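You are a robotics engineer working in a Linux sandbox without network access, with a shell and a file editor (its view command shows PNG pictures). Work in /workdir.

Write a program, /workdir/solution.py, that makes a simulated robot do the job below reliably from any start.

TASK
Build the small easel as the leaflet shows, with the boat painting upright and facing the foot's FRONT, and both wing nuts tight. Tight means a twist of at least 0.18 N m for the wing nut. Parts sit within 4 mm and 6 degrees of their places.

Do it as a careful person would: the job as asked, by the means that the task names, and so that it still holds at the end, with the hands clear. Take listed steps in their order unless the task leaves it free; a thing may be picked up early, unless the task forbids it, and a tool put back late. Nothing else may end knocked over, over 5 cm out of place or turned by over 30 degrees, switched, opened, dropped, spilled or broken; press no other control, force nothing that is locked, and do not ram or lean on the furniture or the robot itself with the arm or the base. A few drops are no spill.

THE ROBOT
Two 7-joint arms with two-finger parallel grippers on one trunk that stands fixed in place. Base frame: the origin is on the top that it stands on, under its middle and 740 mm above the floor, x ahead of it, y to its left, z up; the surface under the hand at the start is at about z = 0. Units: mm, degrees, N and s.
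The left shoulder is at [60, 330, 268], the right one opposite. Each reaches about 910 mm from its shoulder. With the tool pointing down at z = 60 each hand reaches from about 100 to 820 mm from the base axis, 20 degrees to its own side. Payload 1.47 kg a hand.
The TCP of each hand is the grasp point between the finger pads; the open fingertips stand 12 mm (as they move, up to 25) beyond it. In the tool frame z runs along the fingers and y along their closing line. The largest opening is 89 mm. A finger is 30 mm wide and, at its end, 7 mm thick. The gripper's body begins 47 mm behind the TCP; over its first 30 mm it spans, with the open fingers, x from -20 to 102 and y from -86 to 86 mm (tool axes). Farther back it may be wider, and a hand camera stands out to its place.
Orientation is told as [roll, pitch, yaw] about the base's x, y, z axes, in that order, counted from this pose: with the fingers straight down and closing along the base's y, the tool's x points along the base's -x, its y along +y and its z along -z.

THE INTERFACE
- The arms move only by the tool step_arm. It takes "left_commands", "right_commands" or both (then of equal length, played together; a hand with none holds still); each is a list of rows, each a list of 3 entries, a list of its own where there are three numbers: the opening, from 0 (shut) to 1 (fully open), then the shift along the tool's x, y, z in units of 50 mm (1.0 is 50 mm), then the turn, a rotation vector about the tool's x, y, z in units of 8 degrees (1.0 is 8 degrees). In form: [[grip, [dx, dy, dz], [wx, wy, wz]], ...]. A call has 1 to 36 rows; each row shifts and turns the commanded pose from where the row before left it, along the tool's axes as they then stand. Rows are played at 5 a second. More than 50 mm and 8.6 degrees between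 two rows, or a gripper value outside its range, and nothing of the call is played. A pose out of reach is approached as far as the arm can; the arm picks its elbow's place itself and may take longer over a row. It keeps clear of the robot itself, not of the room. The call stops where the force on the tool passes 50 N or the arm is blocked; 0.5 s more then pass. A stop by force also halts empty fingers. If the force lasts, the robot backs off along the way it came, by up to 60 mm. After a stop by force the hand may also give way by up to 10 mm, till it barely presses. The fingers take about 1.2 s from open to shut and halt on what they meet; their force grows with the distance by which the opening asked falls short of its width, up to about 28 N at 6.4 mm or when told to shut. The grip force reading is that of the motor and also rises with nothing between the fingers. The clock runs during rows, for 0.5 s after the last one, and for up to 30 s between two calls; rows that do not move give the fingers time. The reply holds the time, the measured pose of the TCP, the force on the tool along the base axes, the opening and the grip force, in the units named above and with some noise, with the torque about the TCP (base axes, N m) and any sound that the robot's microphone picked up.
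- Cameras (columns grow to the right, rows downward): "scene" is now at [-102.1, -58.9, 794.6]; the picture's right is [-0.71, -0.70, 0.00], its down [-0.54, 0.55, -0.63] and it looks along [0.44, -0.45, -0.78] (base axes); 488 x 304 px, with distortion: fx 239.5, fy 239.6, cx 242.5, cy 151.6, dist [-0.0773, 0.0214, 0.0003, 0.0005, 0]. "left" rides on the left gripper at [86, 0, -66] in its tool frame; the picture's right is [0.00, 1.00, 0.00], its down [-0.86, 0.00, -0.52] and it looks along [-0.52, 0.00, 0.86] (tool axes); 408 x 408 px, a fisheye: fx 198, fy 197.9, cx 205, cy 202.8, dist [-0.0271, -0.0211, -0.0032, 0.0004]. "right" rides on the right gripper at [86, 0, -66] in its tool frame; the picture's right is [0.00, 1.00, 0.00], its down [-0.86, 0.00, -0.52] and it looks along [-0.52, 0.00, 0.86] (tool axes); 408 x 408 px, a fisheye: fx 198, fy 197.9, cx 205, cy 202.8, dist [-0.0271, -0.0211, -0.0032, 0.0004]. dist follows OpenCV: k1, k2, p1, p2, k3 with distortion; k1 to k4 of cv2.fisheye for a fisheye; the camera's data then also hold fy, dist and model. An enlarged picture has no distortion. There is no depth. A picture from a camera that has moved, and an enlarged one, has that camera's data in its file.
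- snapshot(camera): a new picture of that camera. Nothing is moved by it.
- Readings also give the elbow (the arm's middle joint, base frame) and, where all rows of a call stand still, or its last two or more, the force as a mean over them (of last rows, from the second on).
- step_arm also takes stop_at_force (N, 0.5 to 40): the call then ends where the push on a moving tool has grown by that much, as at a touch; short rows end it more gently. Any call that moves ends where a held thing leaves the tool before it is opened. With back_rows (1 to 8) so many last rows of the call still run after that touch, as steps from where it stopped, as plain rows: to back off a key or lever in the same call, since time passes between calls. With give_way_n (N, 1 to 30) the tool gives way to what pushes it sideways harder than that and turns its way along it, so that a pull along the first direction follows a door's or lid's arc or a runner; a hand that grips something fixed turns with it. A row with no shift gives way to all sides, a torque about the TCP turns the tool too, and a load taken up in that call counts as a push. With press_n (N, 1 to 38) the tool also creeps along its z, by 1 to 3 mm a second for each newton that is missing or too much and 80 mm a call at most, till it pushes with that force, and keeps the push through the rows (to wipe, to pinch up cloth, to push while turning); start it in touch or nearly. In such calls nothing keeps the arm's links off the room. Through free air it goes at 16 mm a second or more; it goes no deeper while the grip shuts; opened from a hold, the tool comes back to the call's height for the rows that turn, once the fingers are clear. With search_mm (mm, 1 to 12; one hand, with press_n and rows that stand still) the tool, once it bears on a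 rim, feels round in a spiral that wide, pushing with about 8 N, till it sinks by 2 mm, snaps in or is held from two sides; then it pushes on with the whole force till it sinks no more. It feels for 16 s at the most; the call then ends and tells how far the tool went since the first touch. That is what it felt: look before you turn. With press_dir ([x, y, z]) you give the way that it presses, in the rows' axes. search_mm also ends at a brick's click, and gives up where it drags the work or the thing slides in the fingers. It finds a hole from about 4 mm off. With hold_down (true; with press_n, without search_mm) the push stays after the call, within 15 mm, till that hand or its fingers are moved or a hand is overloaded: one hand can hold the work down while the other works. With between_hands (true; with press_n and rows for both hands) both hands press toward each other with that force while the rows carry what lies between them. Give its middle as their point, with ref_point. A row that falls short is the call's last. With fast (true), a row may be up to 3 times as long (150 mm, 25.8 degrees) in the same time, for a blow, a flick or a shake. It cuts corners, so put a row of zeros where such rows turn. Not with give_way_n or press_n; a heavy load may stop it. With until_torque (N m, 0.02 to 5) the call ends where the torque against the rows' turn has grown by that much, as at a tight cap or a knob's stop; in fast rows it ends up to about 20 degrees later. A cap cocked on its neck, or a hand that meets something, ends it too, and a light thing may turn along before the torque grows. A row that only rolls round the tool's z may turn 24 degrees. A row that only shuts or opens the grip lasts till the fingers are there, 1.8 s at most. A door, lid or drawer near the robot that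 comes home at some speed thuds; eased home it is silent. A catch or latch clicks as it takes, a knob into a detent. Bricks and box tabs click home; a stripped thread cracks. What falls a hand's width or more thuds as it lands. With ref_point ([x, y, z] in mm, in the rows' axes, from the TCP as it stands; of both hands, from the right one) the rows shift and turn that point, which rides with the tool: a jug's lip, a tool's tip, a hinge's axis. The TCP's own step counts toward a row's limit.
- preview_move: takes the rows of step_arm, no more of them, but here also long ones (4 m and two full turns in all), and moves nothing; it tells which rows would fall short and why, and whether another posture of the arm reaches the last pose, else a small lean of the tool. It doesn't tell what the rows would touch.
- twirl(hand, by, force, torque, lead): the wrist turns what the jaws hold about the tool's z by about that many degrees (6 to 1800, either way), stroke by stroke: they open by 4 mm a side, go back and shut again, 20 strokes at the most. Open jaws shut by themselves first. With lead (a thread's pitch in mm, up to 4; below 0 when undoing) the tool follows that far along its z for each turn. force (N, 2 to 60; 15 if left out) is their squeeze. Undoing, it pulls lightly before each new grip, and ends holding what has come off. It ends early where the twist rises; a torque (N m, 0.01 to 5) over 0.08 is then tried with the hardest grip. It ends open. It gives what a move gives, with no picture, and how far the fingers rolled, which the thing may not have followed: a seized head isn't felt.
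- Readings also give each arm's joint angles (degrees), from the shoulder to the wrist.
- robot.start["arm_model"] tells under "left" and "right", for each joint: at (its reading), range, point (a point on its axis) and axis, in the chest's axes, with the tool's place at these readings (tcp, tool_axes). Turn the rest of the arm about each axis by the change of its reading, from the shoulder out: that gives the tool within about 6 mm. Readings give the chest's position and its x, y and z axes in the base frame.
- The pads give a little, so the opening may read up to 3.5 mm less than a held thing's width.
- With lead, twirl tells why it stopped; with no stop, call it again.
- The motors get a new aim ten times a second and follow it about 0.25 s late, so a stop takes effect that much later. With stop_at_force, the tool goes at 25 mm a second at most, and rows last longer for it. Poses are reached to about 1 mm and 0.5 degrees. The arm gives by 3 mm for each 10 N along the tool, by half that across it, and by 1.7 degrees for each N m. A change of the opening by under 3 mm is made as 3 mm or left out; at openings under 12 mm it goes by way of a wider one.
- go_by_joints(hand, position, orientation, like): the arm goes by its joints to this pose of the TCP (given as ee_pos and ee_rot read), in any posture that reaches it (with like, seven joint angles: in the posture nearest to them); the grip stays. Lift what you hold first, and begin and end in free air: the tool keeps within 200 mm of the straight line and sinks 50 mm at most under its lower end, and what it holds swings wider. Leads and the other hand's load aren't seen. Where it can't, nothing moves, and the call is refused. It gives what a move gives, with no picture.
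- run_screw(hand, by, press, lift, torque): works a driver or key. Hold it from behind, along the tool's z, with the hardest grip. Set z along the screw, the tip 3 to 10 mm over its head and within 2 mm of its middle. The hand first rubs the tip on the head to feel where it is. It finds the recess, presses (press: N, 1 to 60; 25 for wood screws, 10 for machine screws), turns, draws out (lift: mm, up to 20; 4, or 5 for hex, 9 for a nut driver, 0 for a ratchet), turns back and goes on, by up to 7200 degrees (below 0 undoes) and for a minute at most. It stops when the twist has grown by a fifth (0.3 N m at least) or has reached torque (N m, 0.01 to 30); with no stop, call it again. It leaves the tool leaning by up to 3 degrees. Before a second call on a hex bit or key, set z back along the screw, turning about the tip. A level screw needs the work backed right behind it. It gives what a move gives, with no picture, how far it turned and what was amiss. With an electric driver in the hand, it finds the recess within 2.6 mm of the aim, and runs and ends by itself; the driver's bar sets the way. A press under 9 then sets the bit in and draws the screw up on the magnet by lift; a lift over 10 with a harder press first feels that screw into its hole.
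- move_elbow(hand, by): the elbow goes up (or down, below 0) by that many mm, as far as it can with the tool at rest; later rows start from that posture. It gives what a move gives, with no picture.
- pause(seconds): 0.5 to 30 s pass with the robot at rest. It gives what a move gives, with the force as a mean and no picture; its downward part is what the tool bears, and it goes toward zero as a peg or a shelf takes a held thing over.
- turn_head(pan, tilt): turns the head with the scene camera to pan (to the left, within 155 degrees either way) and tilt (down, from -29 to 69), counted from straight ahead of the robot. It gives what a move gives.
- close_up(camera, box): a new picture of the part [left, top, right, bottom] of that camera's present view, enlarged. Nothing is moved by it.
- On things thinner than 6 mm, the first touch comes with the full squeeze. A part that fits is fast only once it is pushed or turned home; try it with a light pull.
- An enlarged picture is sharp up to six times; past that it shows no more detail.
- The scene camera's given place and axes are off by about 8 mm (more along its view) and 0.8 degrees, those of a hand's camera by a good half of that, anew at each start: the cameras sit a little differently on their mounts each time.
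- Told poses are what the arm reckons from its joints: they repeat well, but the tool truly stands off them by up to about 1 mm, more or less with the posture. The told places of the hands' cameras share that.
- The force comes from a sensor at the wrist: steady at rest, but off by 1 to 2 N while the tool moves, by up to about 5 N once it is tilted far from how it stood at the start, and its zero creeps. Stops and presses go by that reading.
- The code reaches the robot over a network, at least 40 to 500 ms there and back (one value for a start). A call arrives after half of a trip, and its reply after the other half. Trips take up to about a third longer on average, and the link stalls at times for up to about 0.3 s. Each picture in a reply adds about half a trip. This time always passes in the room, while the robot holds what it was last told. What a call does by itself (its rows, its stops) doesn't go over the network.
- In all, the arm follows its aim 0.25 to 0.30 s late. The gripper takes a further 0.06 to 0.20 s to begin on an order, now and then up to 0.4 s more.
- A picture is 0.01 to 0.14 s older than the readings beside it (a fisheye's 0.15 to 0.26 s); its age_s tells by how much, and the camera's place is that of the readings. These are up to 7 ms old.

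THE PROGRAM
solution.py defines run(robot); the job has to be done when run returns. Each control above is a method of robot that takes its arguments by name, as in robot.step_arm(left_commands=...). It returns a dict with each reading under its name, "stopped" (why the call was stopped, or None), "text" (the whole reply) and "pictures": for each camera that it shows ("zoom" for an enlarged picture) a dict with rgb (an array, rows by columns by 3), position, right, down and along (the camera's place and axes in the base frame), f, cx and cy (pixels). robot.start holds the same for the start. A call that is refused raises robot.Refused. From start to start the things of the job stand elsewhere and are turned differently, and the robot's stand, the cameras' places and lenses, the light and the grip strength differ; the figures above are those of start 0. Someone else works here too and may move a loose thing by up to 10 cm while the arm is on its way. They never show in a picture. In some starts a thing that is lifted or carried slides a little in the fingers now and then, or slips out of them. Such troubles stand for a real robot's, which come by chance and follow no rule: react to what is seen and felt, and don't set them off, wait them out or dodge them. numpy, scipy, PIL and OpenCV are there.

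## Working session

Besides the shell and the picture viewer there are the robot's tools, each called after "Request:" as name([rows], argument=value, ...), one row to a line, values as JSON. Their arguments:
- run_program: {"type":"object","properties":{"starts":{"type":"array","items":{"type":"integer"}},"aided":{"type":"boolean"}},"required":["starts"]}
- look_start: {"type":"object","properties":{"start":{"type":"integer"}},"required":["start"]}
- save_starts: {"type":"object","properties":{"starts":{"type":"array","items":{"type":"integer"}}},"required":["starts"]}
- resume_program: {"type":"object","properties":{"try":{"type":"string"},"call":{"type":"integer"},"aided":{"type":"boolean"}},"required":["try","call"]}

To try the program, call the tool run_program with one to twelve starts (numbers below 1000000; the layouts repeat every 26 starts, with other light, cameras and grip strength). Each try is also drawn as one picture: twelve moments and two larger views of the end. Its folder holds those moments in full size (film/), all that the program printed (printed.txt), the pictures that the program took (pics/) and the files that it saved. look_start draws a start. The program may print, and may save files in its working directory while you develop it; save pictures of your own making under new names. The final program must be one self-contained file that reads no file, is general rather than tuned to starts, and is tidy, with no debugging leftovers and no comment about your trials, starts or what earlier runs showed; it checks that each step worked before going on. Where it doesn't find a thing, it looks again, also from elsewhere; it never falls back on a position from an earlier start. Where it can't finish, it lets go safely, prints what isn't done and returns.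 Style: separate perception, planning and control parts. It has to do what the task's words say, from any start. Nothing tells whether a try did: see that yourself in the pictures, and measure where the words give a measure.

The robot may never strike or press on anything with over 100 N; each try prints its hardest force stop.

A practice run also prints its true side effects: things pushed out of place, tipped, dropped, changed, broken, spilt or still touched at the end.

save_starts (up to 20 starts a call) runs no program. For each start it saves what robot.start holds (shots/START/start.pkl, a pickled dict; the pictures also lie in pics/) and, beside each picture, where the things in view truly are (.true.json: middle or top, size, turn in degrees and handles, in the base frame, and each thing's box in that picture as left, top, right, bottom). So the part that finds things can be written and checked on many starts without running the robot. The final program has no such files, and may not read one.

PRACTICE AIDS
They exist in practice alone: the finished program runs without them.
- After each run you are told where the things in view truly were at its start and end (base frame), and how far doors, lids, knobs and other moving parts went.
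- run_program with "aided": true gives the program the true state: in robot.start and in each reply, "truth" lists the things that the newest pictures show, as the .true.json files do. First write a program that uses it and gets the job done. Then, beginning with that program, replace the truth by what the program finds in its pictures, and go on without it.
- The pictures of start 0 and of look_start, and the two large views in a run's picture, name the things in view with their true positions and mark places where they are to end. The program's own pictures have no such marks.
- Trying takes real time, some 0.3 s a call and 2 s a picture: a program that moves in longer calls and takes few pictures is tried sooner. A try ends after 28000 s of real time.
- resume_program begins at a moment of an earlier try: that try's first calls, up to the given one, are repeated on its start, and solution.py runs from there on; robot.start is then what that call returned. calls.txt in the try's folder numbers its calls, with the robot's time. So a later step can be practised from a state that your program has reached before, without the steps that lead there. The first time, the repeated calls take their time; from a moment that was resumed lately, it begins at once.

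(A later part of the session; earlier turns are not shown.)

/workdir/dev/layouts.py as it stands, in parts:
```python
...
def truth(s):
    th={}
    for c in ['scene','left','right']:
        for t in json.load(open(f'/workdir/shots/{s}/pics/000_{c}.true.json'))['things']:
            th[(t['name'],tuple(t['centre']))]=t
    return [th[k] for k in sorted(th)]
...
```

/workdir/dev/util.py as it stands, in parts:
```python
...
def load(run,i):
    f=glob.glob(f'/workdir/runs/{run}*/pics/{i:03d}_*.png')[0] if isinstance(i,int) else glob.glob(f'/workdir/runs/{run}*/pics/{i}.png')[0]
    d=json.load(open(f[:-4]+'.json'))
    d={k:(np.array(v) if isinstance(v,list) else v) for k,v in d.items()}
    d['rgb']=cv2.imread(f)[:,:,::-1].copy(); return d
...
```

```bash
cd /workdir; cat dev/models0.py dev/lib0.py dev/util.py dev/layouts.py dev/base.py dev/pre.py dev/dims.py dev/mont.py
```

```text
def foot_shape():
    s = Shape().add_blocks(both_sides(box(54, 86, -85, 85, 0, 28), box(54, 86, -45, -21, 28, 44)) + [box(-54, 54, -71, -45, 0.01, 26)],
                           both_sides(box(61.8, 78.2, -12.2, 2.2, 6, 28), box(54, 86, 46.8, 63.2, 14, 28)))
    return s.add_print(np.array([[-30, -67, 26], [30, -67, 26], [30, -49, 26], [-30, -49, 26]]), Z)
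def rail_shape():
    return Shape().add_blocks([box(-86, 86, -8, 8, 12, 26), box(-53, 53, -8, 8, 0, 12)])
def upright_shape():
    s = Shape().add_blocks([box(-8, 8, -7, 7, 0, 22), box(-14, 14, -7, 7, 22, 38), box(-10, 10, -7, 7, 38, 216)])
    return s.add_cylinder(3, 216, 238, rims=(1,))
def ledge_shape():
    s = Shape().add_blocks([box(-135, 135, -27, 27, 0, 14), box(-84, 84, -19, -13, 14, 21)], both_sides(box(59.3, 80.7, 5.3, 20.7, 0, 14)))
    for x in (-113, 113):
        s.add_circle(15.5, 14, 1, -1, x, -3)
    return s
def clamp_shape():
    return Shape().add_blocks([box(-95, 95, -23, 23, 8, 22)], both_sides(box(59.3, 80.7, 1.3, 16.7, 8, 22)))
def head_shape():
    s = Shape().add_blocks([box(-92, 92, -12, 12, 0, 12)])
    for x in (-70, 70):
        s.add_circle(4, 12, 1, -1, x)
    return s
WING=np.array([(6.6,10.4),(8,3),(11.5,3.4),(19,13.4),(18.3,21),(12.6,21)])
def nut_shape():
    s=Shape(1.2).add_cylinder(8.5,0,10.5).add_circle(3.1,10.5,1,-1).add_circle(4,0,-1,-1)
    for k in (1,-1): s.add_plate(WING*[k,1],4)
    return s
def cup_shape():
    return Shape(warm=False).add_cylinder(18.5,12,32).add_cylinder(15,0,12,rims=(-1,)).add_circle(16,32,1,-1)
for f in ('src/a_geometry.py','src/b_shapes.py','src/d_vision.py','models0.py'): exec(open('/workdir/dev/'+f).read())
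from util import *
def draw(view,items):
    im=cv2.resize(view.rgb,None,fx=2,fy=2,interpolation=cv2.INTER_CUBIC)
    for sh,T in items:
        sc=EdgeScan(view,sh,T,T,2)
        if sc.count:
            for p,o in zip(sc.pixels,sc.outline): cv2.circle(im,tuple(np.round((p*2+0.5)*8).astype(int)),8,(0,255,0) if o else (0,128,255),-1,cv2.LINE_AA,3)
    return im
import json,cv2,numpy as np,glob,os,sys
np.set_printoptions(precision=2,suppress=True,linewidth=170)
def load(run,i):
    f=glob.glob(f'/workdir/runs/{run}*/pics/{i:03d}_*.png')[0] if isinstance(i,int) else glob.glob(f'/workdir/runs/{run}*/pics/{i}.png')[0]
    d=json.load(open(f[:-4]+'.json'))
    d={k:(np.array(v) if isinstance(v,list) else v) for k,v in d.items()}
    d['rgb']=cv2.imread(f)[:,:,::-1].copy(); return d
def grid(ims,cols):
    H=max(i.shape[0] for i in ims);W=max(i.shape[1] for i in ims)
    ims=[cv2.copyMakeBorder(i,0,H-i.shape[0],0,W-i.shape[1],0) for i in ims]
    while len(ims)%cols: ims.append(ims[0]*0)
    return np.vstack([np.hstack(ims[i:i+cols]) for i in range(0,len(ims),cols)])
def save(f,im): cv2.imwrite('/workdir/dev/'+f,np.ascontiguousarray(im[:,:,::-1]))
import json,pickle,sys,glob
import numpy as np, cv2
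def truth(s):
    th={}
    for c in ['scene','left','right']:
        for t in json.load(open(f'/workdir/shots/{s}/pics/000_{c}.true.json'))['things']:
            th[(t['name'],tuple(t['centre']))]=t
    return [th[k] for k in sorted(th)]
if __name__=='__main__':
  tiles=[]
  for s in range(26):
    im=np.full((390,330,3),255,np.uint8)
    P=lambda x,y:(int(130-y*0.22*1.0-20),int(300-x*0.22))
    P=lambda x,y:(int(90-y*0.25),int(300-x*0.25))
    cv2.putText(im,str(s),(5,20),0,0.6,(0,0,0),1)
    for y in(330,-330):
        cv2.circle(im,P(60,y),18,(0,0,0),1)
    for t in truth(s):
        c=np.array(t['centre'][:2]);a=np.radians(t['yaw']);sz=t['size']
        l,w=sz[0],sz[1]
        if t['tilt']==90: w=sz[2]
        u=np.array([np.cos(a),np.sin(a)]);v=np.array([-u[1],u[0]])
        pts=np.array([P(*(c+i*l/2*u+j*w/2*v)) for i,j in[(1,1),(1,-1),(-1,-1),(-1,1)]])
        col={'easel foot':(0,0,255),'easel upright':(0,160,0),'easel ledge':(255,0,0),'head rail':(0,160,255),'canvas clamp':(255,0,255),'notched back rail':(160,160,0),'leaflet':(128,128,128)}.get(t['name'],(0,0,0))
        cv2.polylines(im,[pts],True,col,1,cv2.LINE_AA)
        if t['name'] in('easel foot','small boat painting','leaflet'): cv2.line(im,P(*c),P(*(c-v*w*.5-v*30)),col,1)
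        if t['tilt'] not in (0,) and t['name']!='easel upright': cv2.circle(im,P(*c),2,(0,0,255),-1)
    tiles.append(im[60:330])
    cv2.putText(tiles[-1],str(s),(5,20),0,0.6,(0,0,0),1)
    print(s,[(t['name'][:12],t['tilt']) for t in truth(s) if t['tilt']!=0 and t['name']!='easel upright'],len(truth(s)), [t['size'] for t in truth(s) if t['name'] in('easel foot','small boat painting','easel ledge')],set(t['name'] for t in truth(s))-set(t['name'] for t in truth(0)))
  while len(tiles)%6: tiles.append(tiles[0]*0)
  cv2.imwrite('/workdir/dev/lay.png',np.vstack([np.hstack(tiles[i:i+6]) for i in range(0,len(tiles),6)]))
import numpy as np, cv2, pickle, time
from scipy.spatial.transform import Rotation as Rot
R0=np.diag([-1.,1,-1])
def rot_of(rpy): return Rot.from_euler('xyz',rpy,degrees=True).as_matrix()@R0
def rpy_of(R): return Rot.from_matrix(R@R0.T).as_euler('xyz',degrees=True)
def Rz(a): return Rot.from_euler('z',a,degrees=True).as_matrix()
def unit(v): v=np.asarray(v,float); return v/np.linalg.norm(v,axis=-1,keepdims=True)
CAM_P=np.array([86,0,-66.]); CAM_R=np.array([[0,1,0],[-0.8565,0,-0.5162],[-0.5162,0,0.8565]]).T
def look_pose(eye,target,up=(0,0,1)):
    a=unit(np.array(target,float)-eye); r=unit(np.cross(a,up)); d=np.cross(a,r)
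    R=np.array([r,d,a]).T@CAM_R.T
    R=Rot.from_matrix(R).as_matrix()
    return np.array(eye,float)-R@CAM_P,R
class Bot:
    def __init__(s,robot):
        s.r=robot; s.last=robot.start; s.grip={'left':1.,'right':1.}
    def pose(s,h): return np.array(s.last[h+'_ee_pos'],float),rot_of(s.last[h+'_ee_rot'])
    def rows(s,h,p,R,grip=None,step=45,turn=8):
        p0,Ra=s.pose(h)
        if grip is not None: s.grip[h]=grip
        w=Rot.from_matrix(Ra.T@R).as_rotvec(degrees=True)
        n=max(1,int(np.ceil(max(np.linalg.norm(p-p0)/step,np.linalg.norm(w)/turn))))
        out=[]
        for i in range(n):
            Ri=Ra@Rot.from_rotvec(w*i/n,degrees=True).as_matrix()
            out.append([s.grip[h],(Ri.T@(p-p0)/n/50).tolist(),(w/n/8).tolist()])
        return out
    def move(s,h,p,R,grip=None,step=45,turn=8,**kw):
        rows=s.rows(h,np.array(p,float),R,grip,step,turn)
        for i in range(0,len(rows),36):
            s.last=s.r.step_arm(**{h+'_commands':rows[i:i+36]},**kw)
            if s.last['stopped']: print('STOP',s.last['stopped']); break
        q,Q=s.pose(h)
        print(h,'to',np.round(p,1),np.round(rpy_of(R),1),'err',np.round(q-p,1),round(Rot.from_matrix(Q.T@R).magnitude()*57.3,1),'t',s.last['time'])
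        return s.last
    def joints(s,h,p,R,**kw):
        try: s.last=s.r.go_by_joints(hand=h,position=[float(x) for x in p],orientation=[float(x) for x in rpy_of(R)],**kw)
        except s.r.Refused as e: print('refused',e); return None
        print(h,'joints',s.last[h+'_ee_pos'],s.last[h+'_ee_rot'],s.last[h+'_joint angles'],s.last['stopped'],s.last['time'])
        return s.last
def project(pic,P):
    P=np.atleast_2d(np.asarray(P,float))-pic['position']
    x,y,z=P@pic['right'],P@pic['down'],P@pic['along']
    fy=pic.get('fy',pic['f'])
    if pic.get('model')=='fisheye':
        r=np.hypot(x,y)+1e-9; t=np.arctan2(r,z); k=pic['dist']
        s=t*(1+k[0]*t**2+k[1]*t**4+k[2]*t**6+k[3]*t**8)/r
        return np.c_[pic['f']*x*s+pic['cx'],fy*y*s+pic['cy']]
    x,y=x/z,y/z
    if pic.get('model')=='radial':
        k=pic['dist']; r2=x*x+y*y; g=1+k[0]*r2+k[1]*r2*r2+k[4]*r2**3
        x,y=x*g+2*k[2]*x*y+k[3]*(r2+2*x*x),y*g+k[2]*(r2+2*y*y)+2*k[3]*x*y
    return np.c_[pic['f']*x+pic['cx'],fy*y+pic['cy']]
def zoom_at(robot,cam,pic,P,half):
    u,v=project(pic,P)[0]
    return robot.close_up(camera=cam,box=[int(max(0,u-half)),int(max(0,v-half)),int(min(407,u+half)),int(min(407,v+half))])
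def view_pose(target,dist,yaw,pitch=0,roll=0):
    R=Rz(yaw)@rot_of([roll,pitch,0])
    eye=np.array(target,float)-R@CAM_R[:,2]*dist
    return eye-R@CAM_P,R
import itertools
from dataclasses import dataclass, field

import cv2
import numpy as np
from scipy.spatial import ConvexHull
from scipy.spatial.transform import Rotation

# ======================================================================================
# Geometry. Poses are 4 x 4 matrices; lengths are in mm and angles in degrees.
# ======================================================================================

X, Y, Z = np.eye(3)
TOOL_DOWN = np.diag([-1.0, 1.0, -1.0])


def unit(v):
    v = np.asarray(v, float)
    return v / (np.linalg.norm(v, axis=-1, keepdims=True) + 1e-12)


def pose(place=(0, 0, 0), axes=None):
    T = np.eye(4)
    T[:3, 3] = place
    if axes is not None:
        T[:3, :3] = axes
    return T


def shift(x=0.0, y=0.0, z=0.0):
    return pose((x, y, z))


def turn(axis, degrees=1.0):
    return pose(axes=Rotation.from_rotvec(np.asarray(axis, float) * degrees, degrees=True).as_matrix())


def inverse(T):
    return pose(-T[:3, :3].T @ T[:3, 3], T[:3, :3].T)


def apply(T, points):
    return np.asarray(points, float) @ T[:3, :3].T + T[:3, 3]


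def rotation_vector(T):
    return Rotation.from_matrix(T[:3, :3]).as_rotvec(degrees=True)


def twist_pose(twist):
    """The pose for a small motion given as three shifts and a rotation vector."""
    return pose(twist[:3], turn(twist[3:])[:3, :3])


def pose_twist(T):
    return np.r_[T[:3, 3], rotation_vector(T)]


def apart(A, B):
    """The distance and the angle between two poses."""
    return np.linalg.norm(A[:3, 3] - B[:3, 3]), np.linalg.norm(rotation_vector(inverse(A) @ B))


def between(A, B, share):
    place = A[:3, 3] + share * (B[:3, 3] - A[:3, 3])
    return pose(place, (A @ turn(rotation_vector(inverse(A) @ B), share))[:3, :3])


def bearing(v):
    return np.degrees(np.arctan2(v[1], v[0]))


def box(x0, x1, y0, y1, z0, z1):
    return np.array([sorted((x0, x1)), sorted((y0, y1)), sorted((z0, z1))], float)


def box_corners(b):
    return np.array(list(itertools.product(*b)))


def both_sides(*boxes):
    """The boxes and their mirror images about x = 0."""
    return list(boxes) + [box(*-b[0], *b[1], *b[2]) for b in boxes]


def ring(radius, z, x=0.0, y=0.0, count=16):
    a = np.arange(count) * 2 * np.pi / count
    return np.c_[x + radius * np.cos(a), y + radius * np.sin(a), np.full(count, z)]


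# ======================================================================================
# Planning, part 1: the arm's kinematics
# ======================================================================================

class Chain:
    """Forward and inverse kinematics of one arm, for many postures at once."""

    def __init__(self, readings, hand):
        model = readings['arm_model'][hand]
        chest = pose(readings['chest position'], np.array(readings['chest axes']).T)
        self.reference = np.array(model['at'], float)
        self.limits = np.array(model['range'], float)
        self.points = apply(chest, model['point'])
        self.axes = unit(np.array(model['axis']) @ chest[:3, :3].T)
        tool_axes = Rotation.from_matrix(np.array(model['tool_axes']).T).as_matrix()
        self.tool = chest @ pose(model['tcp'], tool_axes)
        self.skew = np.array([np.cross(np.eye(3), axis) for axis in self.axes])
        self.shoulder = self.points[1]

    def forward(self, postures):
        """The tool's poses, and each joint's place and axis."""
        angles = np.radians(np.atleast_2d(postures) - self.reference)
        count = len(angles)
        R, t = np.tile(np.eye(3), (count, 1, 1)), np.zeros((count, 3))
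        places, axes = np.empty((2, count, 7, 3))
        for k, (point, skew) in enumerate(zip(self.points, self.skew)):
            places[:, k], axes[:, k] = R @ point + t, R @ self.axes[k]
            a = angles[:, k, None, None]
            R = R @ (np.eye(3) + np.sin(a) * skew + (1 - np.cos(a)) * (skew @ skew))
            t = places[:, k] - R @ point
        tools = np.tile(np.eye(4), (count, 1, 1))
        tools[:, :3, :3], tools[:, :3, 3] = R @ self.tool[:3, :3], R @ self.tool[:3, 3] + t
        return tools, places, axes

    def solve(self, goals, seeds, rounds=40):
        """Postures near the seeds that reach the goals, the third joint kept; and which ones do."""
        q = np.atleast_2d(seeds).astype(float)
        goals = np.broadcast_to(goals, (len(q), 4, 4))
        error = np.zeros((len(q), 6))
        busy = np.arange(len(q))
        for _ in range(rounds):
            tools, places, axes = self.forward(q[busy])
            twist = Rotation.from_matrix(goals[busy, :3, :3] @ tools[:, :3, :3].transpose(0, 2, 1)).as_rotvec()
            error[busy] = np.c_[(goals[busy, :3, 3] - tools[:, :3, 3]) / 300, twist]
            J = np.concatenate([np.cross(axes, tools[:, None, :3, 3] - places) / 300, axes], 2)
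            J[:, 2] = 0
            size = np.linalg.norm(error[busy], axis=1)
            damping = (1e-4 + 0.05 * size ** 2)[:, None, None] * np.eye(6)
            step = J @ np.linalg.solve(J.transpose(0, 2, 1) @ J + damping, error[busy, :, None])
            q[busy] += np.degrees(np.clip(step[..., 0], -0.5, 0.5))
            busy = busy[size > 1e-4]
            if not len(busy):
                break
        return q, np.linalg.norm(error, axis=1) < 1e-3

    def slack(self, postures):
        """How far each posture is from the nearest joint limit."""
        return np.minimum(postures - self.limits[:, 0], self.limits[:, 1] - postures).min(-1)

    def seeds(self, goals, swivel=0.0):
        """Rough elbow-up postures for the goals, with the wrist bent either way."""
        goals = np.reshape(goals, (-1, 4, 4))
        wrists = goals[:, :3, 3] - 247 * goals[:, :3, 2] - self.shoulder
        side = np.sign(self.axes[0, 2])
        q = np.tile([0.0, 10, swivel, 100, 0, 60, 0], (len(goals), 1))
        q[:, 0] = side * np.degrees(np.arctan2(wrists[:, 1], wrists[:, 0])) - swivel
        span = np.clip(np.linalg.norm(wrists, axis=1), 150, 635)
        q[:, 3] = 157 - 2 * np.degrees(np.arcsin(span / 650)) + 46
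        q[:, 1] = 100 - np.degrees(np.arcsin(np.clip(wrists[:, 2] / span, -1, 1))) - 0.55 * q[:, 3]
        _, _, axes = self.forward(q)
        forearm, hinge, aim = side * axes[:, 4], axes[:, 5], goals[:, :3, 2]
        q[:, 4] = side * np.degrees(np.arctan2(np.sum(aim * hinge, 1), np.sum(aim * np.cross(hinge, forearm), 1)))
        q[:, 5] = np.degrees(np.arccos(np.clip(np.sum(aim * forearm, 1), -1, 1)))
        other = q.copy()
        other[:, 4] -= 180 * np.where(q[:, 4] > 0, 1, -1)
        other[:, 5] *= -1
        q = np.stack([q, other], 1).reshape(-1, 7)
        left = self.forward(q)[0][:, :3, :3].transpose(0, 2, 1) @ np.repeat(goals[:, :3, :3], 2, 0)
        q[:, 6] = side * np.degrees(np.arctan2(left[:, 1, 0], left[:, 0, 0]))
        return q

    def postures(self, goals, swivel=0.0):
        """For each goal two postures, and which of them reach it."""
        goals = np.reshape(goals, (-1, 4, 4))
        q, reached = self.solve(np.repeat(goals, 2, 0), self.seeds(goals, swivel))
        q = (q + 180) % 360 - 180
        return q.reshape(-1, 2, 7), (reached & (self.slack(q) > 0) & (q[:, 3] > 28)).reshape(-1, 2)
import numpy as np, cv2, pickle, time
from scipy.spatial.transform import Rotation as Rot
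R0=np.diag([-1.,1,-1])
def rot_of(rpy): return Rot.from_euler('xyz',rpy,degrees=True).as_matrix()@R0
def rpy_of(R): return Rot.from_matrix(R@R0.T).as_euler('xyz',degrees=True)
def Rz(a): return Rot.from_euler('z',a,degrees=True).as_matrix()
def unit(v): v=np.asarray(v,float); return v/np.linalg.norm(v,axis=-1,keepdims=True)
CAM_P=np.array([86,0,-66.]); CAM_R=np.array([[0,1,0],[-0.8565,0,-0.5162],[-0.5162,0,0.8565]]).T
def look_pose(eye,target,up=(0,0,1)):
    a=unit(np.array(target,float)-eye); r=unit(np.cross(a,up)); d=np.cross(a,r)
    R=np.array([r,d,a]).T@CAM_R.T
    R=Rot.from_matrix(R).as_matrix()
    return np.array(eye,float)-R@CAM_P,R
class Bot:
    def __init__(s,robot):
        s.r=robot; s.last=robot.start; s.grip={'left':1.,'right':1.}
    def pose(s,h): return np.array(s.last[h+'_ee_pos'],float),rot_of(s.last[h+'_ee_rot'])
    def rows(s,h,p,R,grip=None,step=45,turn=8):
        p0,Ra=s.pose(h)
        if grip is not None: s.grip[h]=grip
        w=Rot.from_matrix(Ra.T@R).as_rotvec(degrees=True)
        n=max(1,int(np.ceil(max(np.linalg.norm(p-p0)/step,np.linalg.norm(w)/turn))))
        out=[]
        for i in range(n):
            Ri=Ra@Rot.from_rotvec(w*i/n,degrees=True).as_matrix()
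            out.append([s.grip[h],(Ri.T@(p-p0)/n/50).tolist(),(w/n/8).tolist()])
        return out
    def move(s,h,p,R,grip=None,step=45,turn=8,**kw):
        rows=s.rows(h,np.array(p,float),R,grip,step,turn)
        for i in range(0,len(rows),36):
            s.last=s.r.step_arm(**{h+'_commands':rows[i:i+36]},**kw)
            if s.last['stopped']: print('STOP',s.last['stopped']); break
        q,Q=s.pose(h)
        print(h,'to',np.round(p,1),np.round(rpy_of(R),1),'err',np.round(q-p,1),round(Rot.from_matrix(Q.T@R).magnitude()*57.3,1),'t',s.last['time'])
        return s.last
    def joints(s,h,p,R,**kw):
        try: s.last=s.r.go_by_joints(hand=h,position=[float(x) for x in p],orientation=[float(x) for x in rpy_of(R)],**kw)
        except s.r.Refused as e: print('refused',e); return None
        print(h,'joints',s.last[h+'_ee_pos'],s.last[h+'_ee_rot'],s.last[h+'_joint angles'],s.last['stopped'],s.last['time'])
        return s.last
def project(pic,P):
    P=np.atleast_2d(np.asarray(P,float))-pic['position']
    x,y,z=P@pic['right'],P@pic['down'],P@pic['along']
    fy=pic.get('fy',pic['f'])
    if pic.get('model')=='fisheye':
        r=np.hypot(x,y)+1e-9; t=np.arctan2(r,z); k=pic['dist']
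        s=t*(1+k[0]*t**2+k[1]*t**4+k[2]*t**6+k[3]*t**8)/r
        return np.c_[pic['f']*x*s+pic['cx'],fy*y*s+pic['cy']]
    x,y=x/z,y/z
    if pic.get('model')=='radial':
        k=pic['dist']; r2=x*x+y*y; g=1+k[0]*r2+k[1]*r2*r2+k[4]*r2**3
        x,y=x*g+2*k[2]*x*y+k[3]*(r2+2*x*x),y*g+k[2]*(r2+2*y*y)+2*k[3]*x*y
    return np.c_[pic['f']*x+pic['cx'],fy*y+pic['cy']]
def zoom_at(robot,cam,pic,P,half):
    u,v=project(pic,P)[0]
    return robot.close_up(camera=cam,box=[int(max(0,u-half)),int(max(0,v-half)),int(min(407,u+half)),int(min(407,v+half))])
def view_pose(target,dist,yaw,pitch=0,roll=0):
    R=Rz(yaw)@rot_of([roll,pitch,0])
    eye=np.array(target,float)-R@CAM_R[:,2]*dist
    return eye-R@CAM_P,R
def nat(b,h,p,R,sw=0):
    c=Chain(b.r.start,h); Q,ok=c.postures(pose(p,R),sw)
    assert ok.any(),(p,rpy_of(R))
    q=Q[0][ok[0]][0]; print('   want',q.round(1))
    return b.joints(h,p,R,like=q.round(2).tolist())
from lib0 import *
def bundle(objs,mount,free_dims=True,sched=(8,6,4,3,2,1.5,1,.7,.5,.5,.5,.5),fix_mount=False):
    # objs: name, shape, T, views
    for it,sp in enumerate(sched):
        keys=[];rows=[]
        for k,o in enumerate(objs):
            for vi,v in enumerate(o['views']):
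                v.mount=mount
                sc=EdgeScan(v,o['shape'],o['T'],o['T'],sp*2.5); sm=EdgeScan(v,o['shape'],o['T'],v.camera,sp*2.5)
                if not sc.count: continue
                r,tr=sc.nearest(sp); sc.by_mount=-sm.jacobian*sc.scale[:,None]; sc.by_pose=sc.jacobian*sc.scale[:,None]
                w=tr/(1+(r/(sp*.7))**2)**2
                rows.append((k,sc,r,w))
        dims={}
        if free_dims and it>=3:
            for k,o in enumerate(objs):
                for ax,val,sym in o.get('dims',[]): dims[(k,ax,val,sym)]=len(dims)
        n=6+6*len(objs)+len(dims); H=np.zeros((n,n)); g=np.zeros(n)
        for k,sc,r,w in rows:
            J=np.zeros((sc.count,n)); J[:,:6]=sc.by_mount/sc.scale[:,None]; J[:,6+6*k:12+6*k]=sc.by_pose/sc.scale[:,None]
            cur=objs[k].setdefault('cur',{})
            for (kk,ax,val,sym),j in dims.items():
                if kk!=k: continue
                c=sc.points[:,ax]; vv=cur.get((ax,val),val)
                m=np.abs((np.abs(c) if sym else c)-vv)<1e-6
                J[m,6+6*len(objs)+j]=sc.by_pose[m,ax]/sc.scale[m]*(np.sign(c[m]) if sym else 1)
            H+=J.T@(J*w[:,None]); g+=J.T@(w*r)
        H[:6,:6]+=np.diag([.01]*3+[1]*3)*(1e9 if fix_mount else 1)
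        for k,o in enumerate(objs):
            for a in range(6): H[6+6*k+a,6+6*k+a]+=1e9 if a in o.get('lock',(2,3,4)) else 1e-3
        for j in range(6+6*len(objs),n): H[j,j]+=0.5
        d=np.linalg.solve(H,g)
        mount=mount@twist_pose(d[:6])
        for k,o in enumerate(objs): o['T']=o['T']@twist_pose(d[6+6*k:12+6*k])
        for (k,ax,val,sym),j in dims.items():
            o=objs[k]; vv=o['cur'].get((ax,val),val); dd=d[6+6*len(objs)+j]; e=o['shape'].edges
            for arr in [e]+o['shape'].solids:
                c=arr[:,ax]; m=np.abs((np.abs(c) if sym else c)-vv)<1e-6
                arr[m,ax]+=dd*(np.sign(c[m]) if sym else 1)
            o['shape'].planes=[np.unique(ConvexHull(c).equations.round(5),axis=0) for c in o['shape'].solids]
            o['cur'][(ax,val)]=vv+dd
        R=np.concatenate([r for _,_,r,_ in rows]);W=np.concatenate([w for *_,w in rows])
    print('rms',np.sqrt((R*R*W).sum()/W.sum()),'n',len(R),W.sum(),'mount',pose_twist(mount))
    for o in objs: print(o['name'],pose_twist(o['T']),{f'{"xyz"[a]}{v}':round(float(x),2) for (a,v),x in o['cur'].items()})
    return mount
def D(x=(),y=(),z=(),ys=()): return [(0,v,1) for v in x]+[(1,v,0) for v in y]+[(1,v,1) for v in ys]+[(2,v,0) for v in z]
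def premount(objs):
    from scipy.optimize import least_squares
    obs=[]
    for k,o in enumerate(objs):
        for grp in o['groups']:
            f=fit_shape(o['shape'],o['T'],grp,[5,5,.1,.05,.05,1]); obs.append((k,grp[0],f.pose)); print(o['name'],round(f.support,2),f.points,pose_twist(inverse(o['T'])@f.pose))
    def res(x):
        M=twist_pose(x[:6]); r=[x[:6]/[4,4,4,.4,.4,.4]*.3]
        for k,v,T in obs:
            o=objs[k]; P=o['shape'].corners[::5]; Tn=shift(*x[6+3*k:8+3*k])@o['T']
            Tn=pose(Tn[:3,3],turn(Z,x[8+3*k])[:3,:3]@Tn[:3,:3])
            a=apply(inverse(v.told)@T,P); b=apply(inverse(v.told@M)@Tn,P)
            r.append(((unit(a)-unit(b))*200).ravel()/np.sqrt(len(P)))
        r.append(x[6:]*.3)
        return np.concatenate(r)
    x=least_squares(res,np.zeros(6+3*len(objs))).x; print(x)
    for k,o in enumerate(objs):
        Tn=shift(*x[6+3*k:8+3*k])@o['T']; o['T']=pose(Tn[:3,3],turn(Z,x[8+3*k])[:3,:3]@Tn[:3,:3]); o['views']=sum(o['groups'],[])
    return twist_pose(x[:6])
if __name__=='__main__':
    V=lambda *a:[View(load('007',i)) for i in a]
    P=lambda x,y,a:shift(x,y)@turn(Z,a)
    objs=[dict(name='foot',shape=foot_shape(),T=P(516,-183,-104),views=V(5,6,7,8,12,13,14,15,18,19,20,21),dims=D((86,54,61.8,78.2,30),(-45,-21,-71,-12.2,2.2,46.8,63.2,-67,-49),(28,44,26,14),(85,))),
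     dict(name='up',shape=upright_shape(),T=P(612,-310,134)@shift(z=7)@turn(X,-90)@shift(z=-119),lock=(1,3,5),views=V(25,26,29,30,34,35),dims=D((8,14,10),(),(22,38,216,238),(7,))),
     dict(name='ledge',shape=ledge_shape(),T=P(749,-395,-150),views=V(38,39,43,44),dims=D((135,84,59.3,80.7),(-19,-13,5.3,20.7),(14,21),(27,))),
     dict(name='clamp',shape=clamp_shape(),T=P(446,-22,-137),views=V(47,48,52,53,56,57),dims=D((95,59.3,80.7),(1.3,16.7),(8,22),(23,))),
     dict(name='head',shape=head_shape(),T=P(340,43,-122),views=V(61,62,65),dims=D((92,),(),(12,),(12,))),]
    m=bundle(objs,np.eye(4))
    ims=[draw(o['views'][i],[(o['shape'],o['T'])]) for o,ii in zip(objs,[(0,5,8,9),(0,1,4,5),(0,3),(2,),(0,)]) for i in ii]
    save('m.png',cv2.resize(grid(ims,4),None,fx=.6,fy=.6,interpolation=cv2.INTER_AREA))
import sys,cv2,numpy as np
# mont.py out cols scale files...
out,cols,sc=sys.argv[1],int(sys.argv[2]),float(sys.argv[3])
ims=[]
for f in sys.argv[4:]:
    im=cv2.resize(cv2.imread(f),None,fx=sc,fy=sc,interpolation=cv2.INTER_CUBIC if sc>=1 else cv2.INTER_AREA)
    cv2.putText(im,f.split('/')[-1][:-4],(3,12),0,0.4,(0,255,255),1); ims.append(im)
H=max(i.shape[0] for i in ims);W=max(i.shape[1] for i in ims)
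ims=[cv2.copyMakeBorder(i,0,H-i.shape[0],0,W-i.shape[1],0) for i in ims]
while len(ims)%cols: ims.append(ims[0]*0)
cv2.imwrite(out,np.vstack([np.hstack(ims[i:i+cols]) for i in range(0,len(ims),cols)]))
```

View /workdir/dev/lay.png

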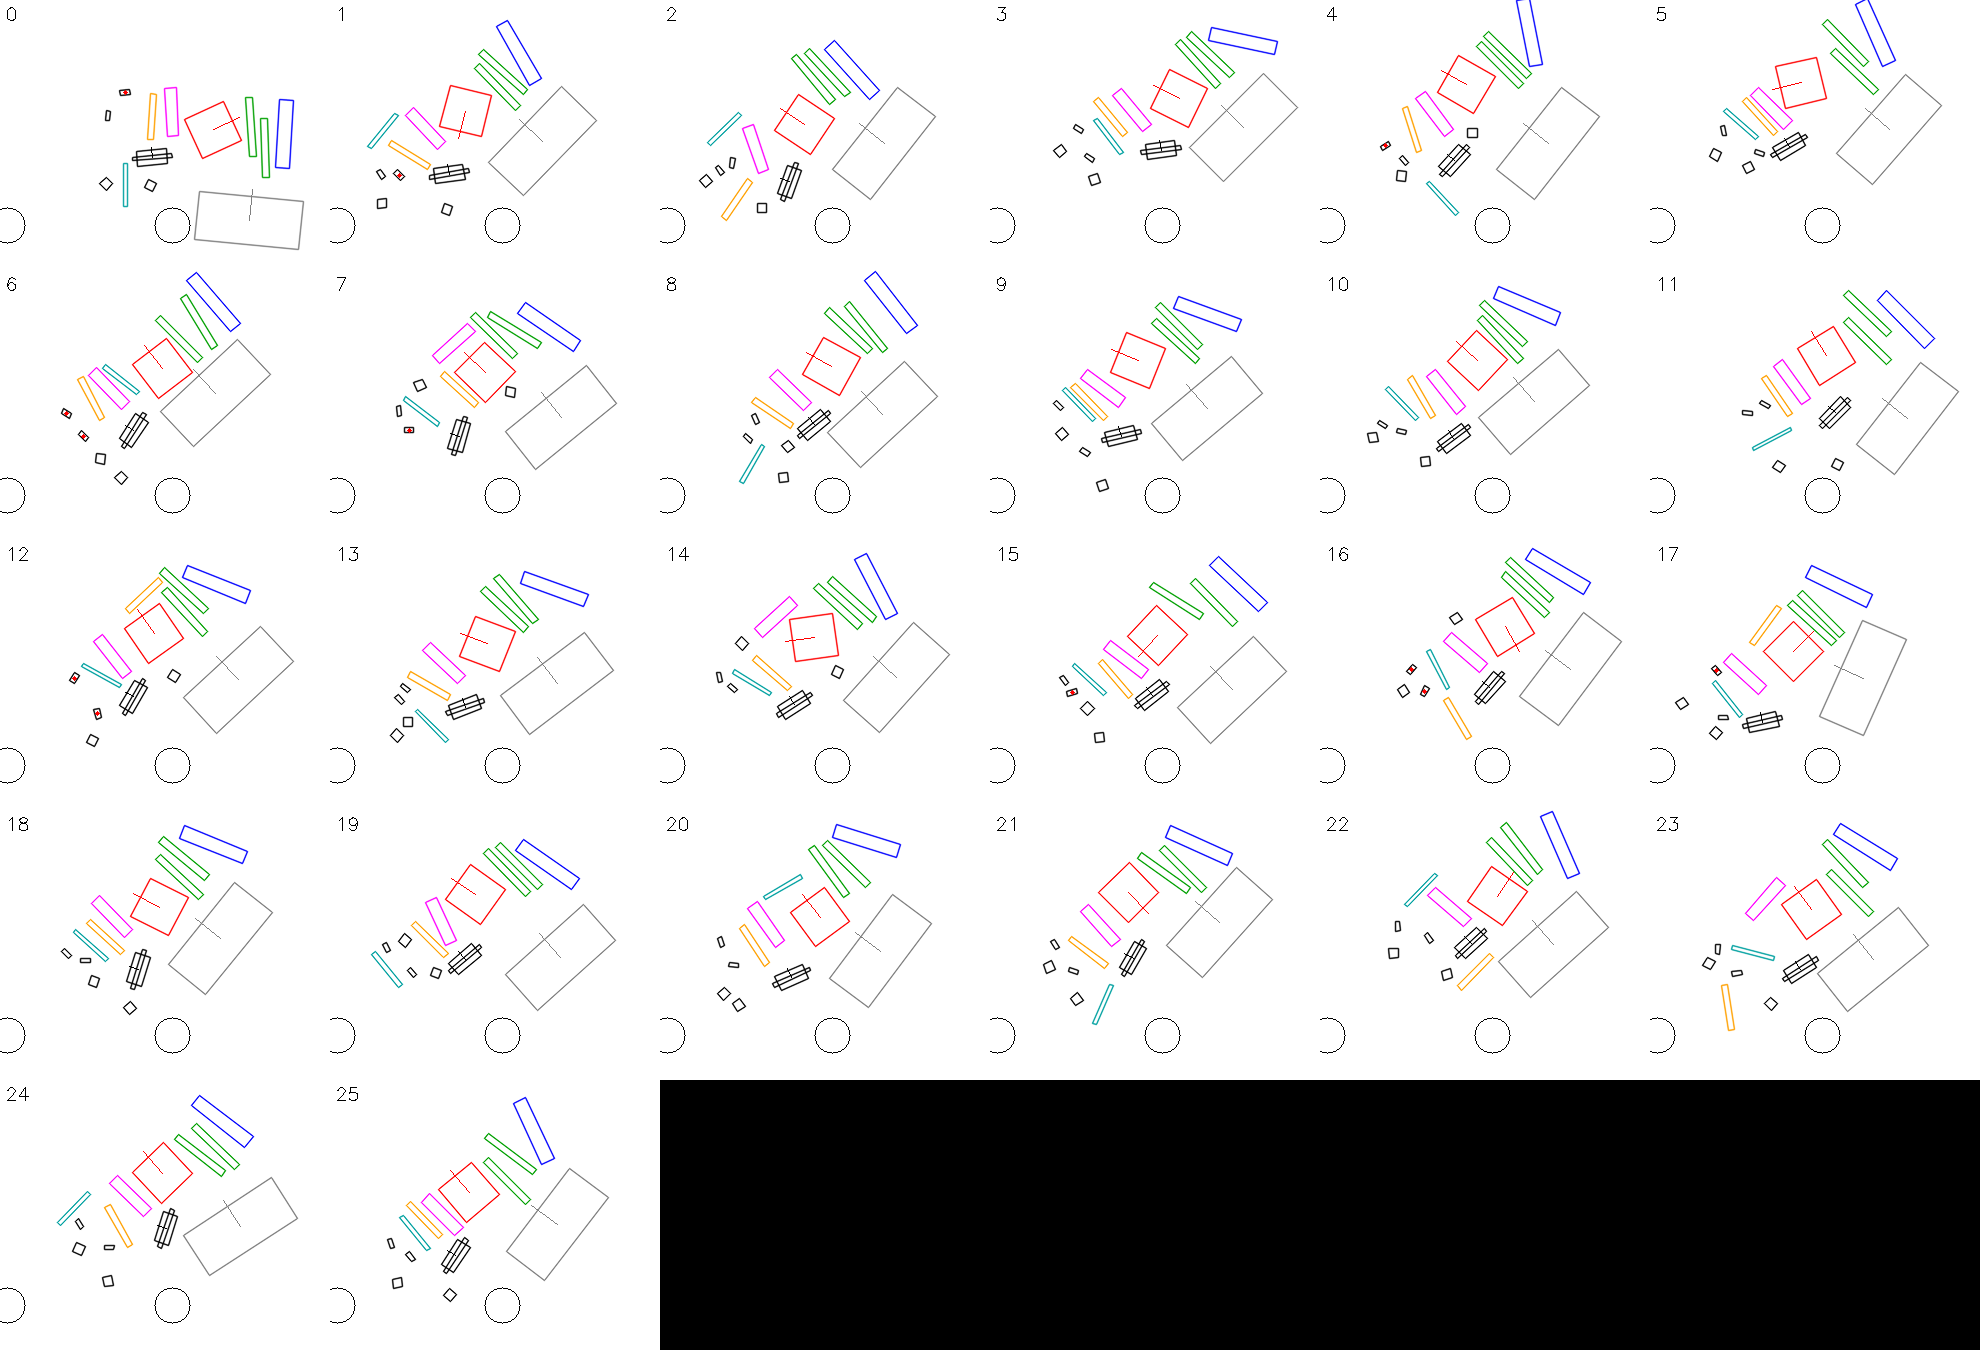

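```bash
cd /workdir; ls runs runs/005*/pics runs/006*/pics runs/007*/pics | grep -v json | tr '\n' ' '; cat solution.py | tail -40; python -c "
import sys; sys.path.insert(0,'dev')
from layouts import truth
for t in truth(1): print(t)
import pickle; d=pickle.load(open('shots/1/start.pkl','rb')); print(d.keys()); print(d['arm_model']['right']); print(d['text'])"
```

```text
runs: 002_start1 004_start1 005_start1 006_start1 007_start1 008_start1 009_start1 010_start1 011_start1  runs/005_start1/pics: 000_left.png 000_right.png 000_scene.png 001_zoom.png 005_right.png 006_zoom.png 007_zoom.png 008_zoom.png 009_zoom.png 010_zoom.png 011_zoom.png 012_zoom.png  runs/006_start1/pics: 000_left.png 000_right.png 000_scene.png 004_right.png 005_zoom.png 006_zoom.png 007_zoom.png 008_zoom.png 009_zoom.png 010_zoom.png 011_zoom.png 012_zoom.png 013_zoom.png 014_zoom.png 015_zoom.png  runs/007_start1/pics: 000_left.png 000_right.png 000_scene.png 004_right.png 005_zoom.png 006_zoom.png 007_zoom.png 008_zoom.png 011_right.png 012_zoom.png 013_zoom.png 014_zoom.png 015_zoom.png 017_right.png 018_zoom.png 019_zoom.png 020_zoom.png 021_zoom.png 024_right.png 025_zoom.png 026_zoom.png 028_right.png 029_zoom.png 030_zoom.png 033_right.png 034_zoom.png 035_zoom.png 037_right.png 038_zoom.png 039_zoom.png 042_right.png 043_zoom.png 044_zoom.png 046_right.png 047_zoom.png 048_zoom.png 051_right.png 052_zoom.png 053_zoom.png 055_right.png 056_zoom.png 057_zoom.png 060_right.png 061_zoom.png 062_zoom.png 064_right.png 065_zoom.png 066_zoom.png 069_right.png 070_zoom.png 071_zoom.png 073_right.png 074_zoom.png 075_zoom.png 079_left.png 080_zoom.png 081_zoom.png 084_left.png 085_zoom.png 086_zoom.png 089_left.png 090_zoom.png 092_left.png 093_zoom.png 096_left.png 097_zoom.png 099_left.png 100_zoom.png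 103_left.png 104_zoom.png 106_left.png 107_zoom.png 110_left.png 111_zoom.png 114_left.png 115_zoom.png def view_pose(target,dist,yaw,pitch=0,roll=0):
    R=Rz(yaw)@rot_of([roll,pitch,0])
    eye=np.array(target,float)-R@CAM_R[:,2]*dist
    return eye-R@CAM_P,R
def nat(b,h,p,R,sw=0):
    c=Chain(b.r.start,h); Q,ok=c.postures(pose(p,R),sw)
    assert ok.any(),(p,rpy_of(R))
    q=Q[0][ok[0]][0]; print('   want',q.round(1))
    return b.joints(h,p,R,like=q.round(2).tolist())
def run(robot):
    b=Bot(robot)
    G=np.array([430,250,300.])
    nat(b,'left',G,rot_of([0,0,180]))
    nat(b,'right',[450,-300,350],rot_of([0,0,170]))
    P=np.array([450,-300,350.]);R=rot_of([0,0,170])
    def show(tag,x):
        T=pose(x['right_ee_pos'],rot_of(x['right_ee_rot'])); print(tag,(T[:3,3]-P).round(1),rotation_vector(T@inverse(pose(P,R))).round(1),x['time'])
    def step(d,w=(0,0,0),n=1,**k):
        nonlocal P,R
        x=robot.step_arm(right_commands=[[1,(R.T@np.array(d)/50/n).tolist(),(R.T@np.array(w)/8/n).tolist()]]*n,**k)
        P=P+d;R=turn(np.array(w))[:3,:3]@R; show(f'{d} {w} {n}',x)
    for i in range(8): step((0.3,0,0))
    for i in range(4): step((0,1,0))
    for i in range(6): step((0,0,-2))
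    for i in range(3): step((0,0,-10),n=3); show('  pause',robot.pause(seconds=0.5)); show('  pause',robot.pause(seconds=1))
    for i in range(4): step((0,0,-5),stop_at_force=5)
    for i in range(4): step((0,0,0),(0.25,0,0))
    for i in range(2): step((60,0,0),n=2); show('  pause',robot.pause(seconds=0.5)); show('  pause',robot.pause(seconds=1))
    b.last=robot.pause(seconds=0.5)
    p,R=look_pose(G+[60,-400,170],G+[0,0,40])
    nat(b,'right',p,R)
    def shot():
        pic=robot.snapshot(camera='right')['pictures']['right']; zoom_at(robot,'right',pic,G+[0,0,90],65); zoom_at(robot,'right',pic,G+[0,0,30],38)
        print('LEFT',b.last['left_ee_pos'],b.last['left_ee_rot'],b.last['left_gripper_width'])
    shot()
    nat(b,'left',G,rot_of([0,0,90])); shot()
    for g in (0.5,0.2):
        b.last=robot.step_arm(left_commands=[[g,[0,0,0],[0,0,0]]]); shot()
        robot.snapshot(camera='left')
    nat(b,'left',G,rot_of([0,0,180])); shot()
{'name': 'canvas clamp', 'centre': [446.0, -22.0, 11.0], 'size': [190.0, 46.0, 22.0], 'yaw': -137.0, 'tilt': 0, 'foot_top_z': [0.0, 22.0], 'box': [326, 122, 367, 198]}
{'name': 'canvas holder', 'centre': [264.0, -117.0, 15.0], 'size': [120.0, 60.0, 30.0], 'yaw': 99.0, 'tilt': 0, 'foot_top_z': [0.0, 30.0], 'box': [293, 54, 361, 107]}
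{'name': 'dipper cup', 'centre': [122.0, -108.0, 16.0], 'size': [37.0, 37.0, 32.0], 'yaw': -108.0, 'tilt': 0, 'foot_top_z': [0.0, 32.0], 'box': [310, 16, 348, 45]}
{'name': 'dipper cup', 'centre': [146.0, 152.0, 16.0], 'size': [37.0, 37.0, 32.0], 'yaw': 93.0, 'tilt': 0, 'foot_top_z': [0.0, 32.0]}
{'name': 'easel foot', 'centre': [516.0, -183.0, 22.0], 'size': [172.0, 170.0, 44.0], 'yaw': -104.0, 'tilt': 0, 'foot_top_z': [0.0, 44.0], 'box': [236, 136, 337, 233]}
{'name': 'easel ledge', 'centre': [749.0, -395.0, 11.0], 'size': [270.0, 54.0, 21.0], 'yaw': -150.0, 'tilt': 0, 'foot_top_z': [0.0, 21.0], 'box': [151, 226, 223, 292]}
{'name': 'easel upright', 'centre': [612.0, -310.0, 7.0], 'size': [28.0, 14.0, 238.0], 'yaw': 134.0, 'tilt': 90, 'foot_top_z': [0.0, 14.0], 'box': [188, 191, 259, 256]}
{'name': 'easel upright', 'centre': [671.0, -333.0, 7.0], 'size': [28.0, 14.0, 238.0], 'yaw': 138.0, 'tilt': 90, 'foot_top_z': [0.0, 14.0], 'box': [176, 217, 250, 268]}
{'name': 'head rail', 'centre': [340.0, 43.0, 6.0], 'size': [184.0, 24.0, 12.0], 'yaw': -122.0, 'tilt': 0, 'foot_top_z': [0.0, 12.0], 'box': [347, 93, 388, 155]}
{'name': 'leaflet', 'centre': [395.0, -489.0, 133.0], 'size': [420.0, 193.0, 265.0], 'yaw': 136.0, 'tilt': 0, 'foot_top_z': [0.0, 265.0], 'box': [9, -3, 256, 302]}
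{'name': 'notched back rail', 'centre': [436.0, 148.0, 13.0], 'size': [172.0, 16.0, 26.0], 'yaw': -39.0, 'tilt': 0, 'foot_top_z': [0.0, 26.0], 'box': [364, 134, 404, 194]}
{'name': 'small boat painting', 'centre': [264.0, -117.0, 68.0], 'size': [160.0, 16.0, 120.0], 'yaw': 99.0, 'tilt': 0, 'foot_top_z': [8.0, 128.0], 'box': [280, 35, 401, 125]}
{'name': 'wing nut', 'centre': [259.0, 84.0, 9.0], 'size': [38.0, 17.0, 21.0], 'yaw': -137.0, 'tilt': 90, 'foot_top_z': [0.0, 17.0], 'box': [373, 90, 386, 111]}
{'name': 'wing nut', 'centre': [263.0, 156.0, 11.0], 'size': [38.0, 17.0, 21.0], 'yaw': -145.0, 'tilt': 0, 'foot_top_z': [0.0, 21.0], 'box': [386, 101, 399, 122]}
dict_keys(['stopped', 'text', 'time', 'left_ee_pos', 'left_ee_rot', 'left_contact_force', 'left_ft_torque', 'left_gripper_width', 'left_finger_force', 'left_joint angles', 'left_elbow', 'right_ee_pos', 'right_ee_rot', 'right_contact_force', 'right_ft_torque', 'right_gripper_width', 'right_finger_force', 'right_joint angles', 'right_elbow', 'chest position', 'chest axes', 'head pan, tilt', 'pictures', 'arm_model'])
{'at': [75.41, -51.0, -55.68, 123.83, -39.89, 90.82, -147.9], 'range': [[-175.0, 175.0], [-116.0, 118.0], [-175.0, 175.0], [-3.0, 181.0], [-175.0, 175.0], [-95.0, 178.0], [-175.0, 175.0]], 'point': [[60.0, -330.0, 0.0], [60.0, -330.0, 0.0], [2.6, -550.4, 184.4], [49.3, -543.3, 207.4], [365.2, -403.9, 271.5], [365.2, -403.9, 271.5], [429.5, -363.5, 174.4]], 'axis': [[0.0, 0.0, 1.0], [-0.9678, 0.2519, 0.0], [-0.1958, -0.7521, 0.6293], [-0.4147, 0.645, 0.6419], [0.8472, 0.5311, 0.0136], [-0.5312, 0.8473, 0.0009], [-0.0011, 0.0003, -1.0]], 'slides': [False, False, False, False, False, False, False], 'tcp': [429.3, -363.5, 24.6], 'tool_axes': [[-1.0, 0.0002, 0.0011], [0.0002, 1.0, 0.0003], [-0.0011, 0.0003,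 -1.0]]}
time: 0.0
left_ee_pos: [463.0, 2.1, 300.8]
left_ee_rot: [0.0, 0.0, 0.0]
left_contact_force: [0.0, 0.0, 0.0]
left_ft_torque: [0.0, 0.0, 0.0]
left_gripper_width: 88.7
left_finger_force: 0.0
left_joint angles: [27.0, 8.1, 13.2, 95.4, -1.9, 76.7, -139.5]
left_elbow: [136.0, 277.9, 551.2]
right_ee_pos: [429.3, -363.7, 292.6]
right_ee_rot: [0.0, 0.1, 0.0]
right_contact_force: [0.0, 0.0, 0.0]
right_ft_torque: [0.0, 0.0, 0.0]
right_gripper_width: 88.7
right_finger_force: 0.0
right_joint angles: [75.4, -51.0, -55.7, 123.8, -39.9, 90.8, -147.9]
right_elbow: [49.0, -543.2, 474.8]
chest position: [-0.1, 0.1, 268.1]
chest axes: [[1.0, -0.0002, 0.0], [0.0002, 1.0, 0.0], [0.0, 0.0, 1.0]]
head pan, tilt: [-7.3, 58.3]
```

View /workdir/start0/pics/000_scene.png

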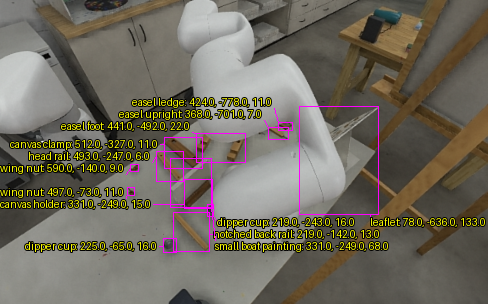

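```bash
cd /workdir; python dev/mont.py dev/m.png 4 1 runs/006_start1/pics/*zoom.png; python dev/mont.py dev/m2.png 5 1 runs/007_start1/pics/{025,026,029,030,034,035,038,039,043,044,047,048,052,053,056,057,061,062,065,066}_zoom.png
```

```text
(no output)
```

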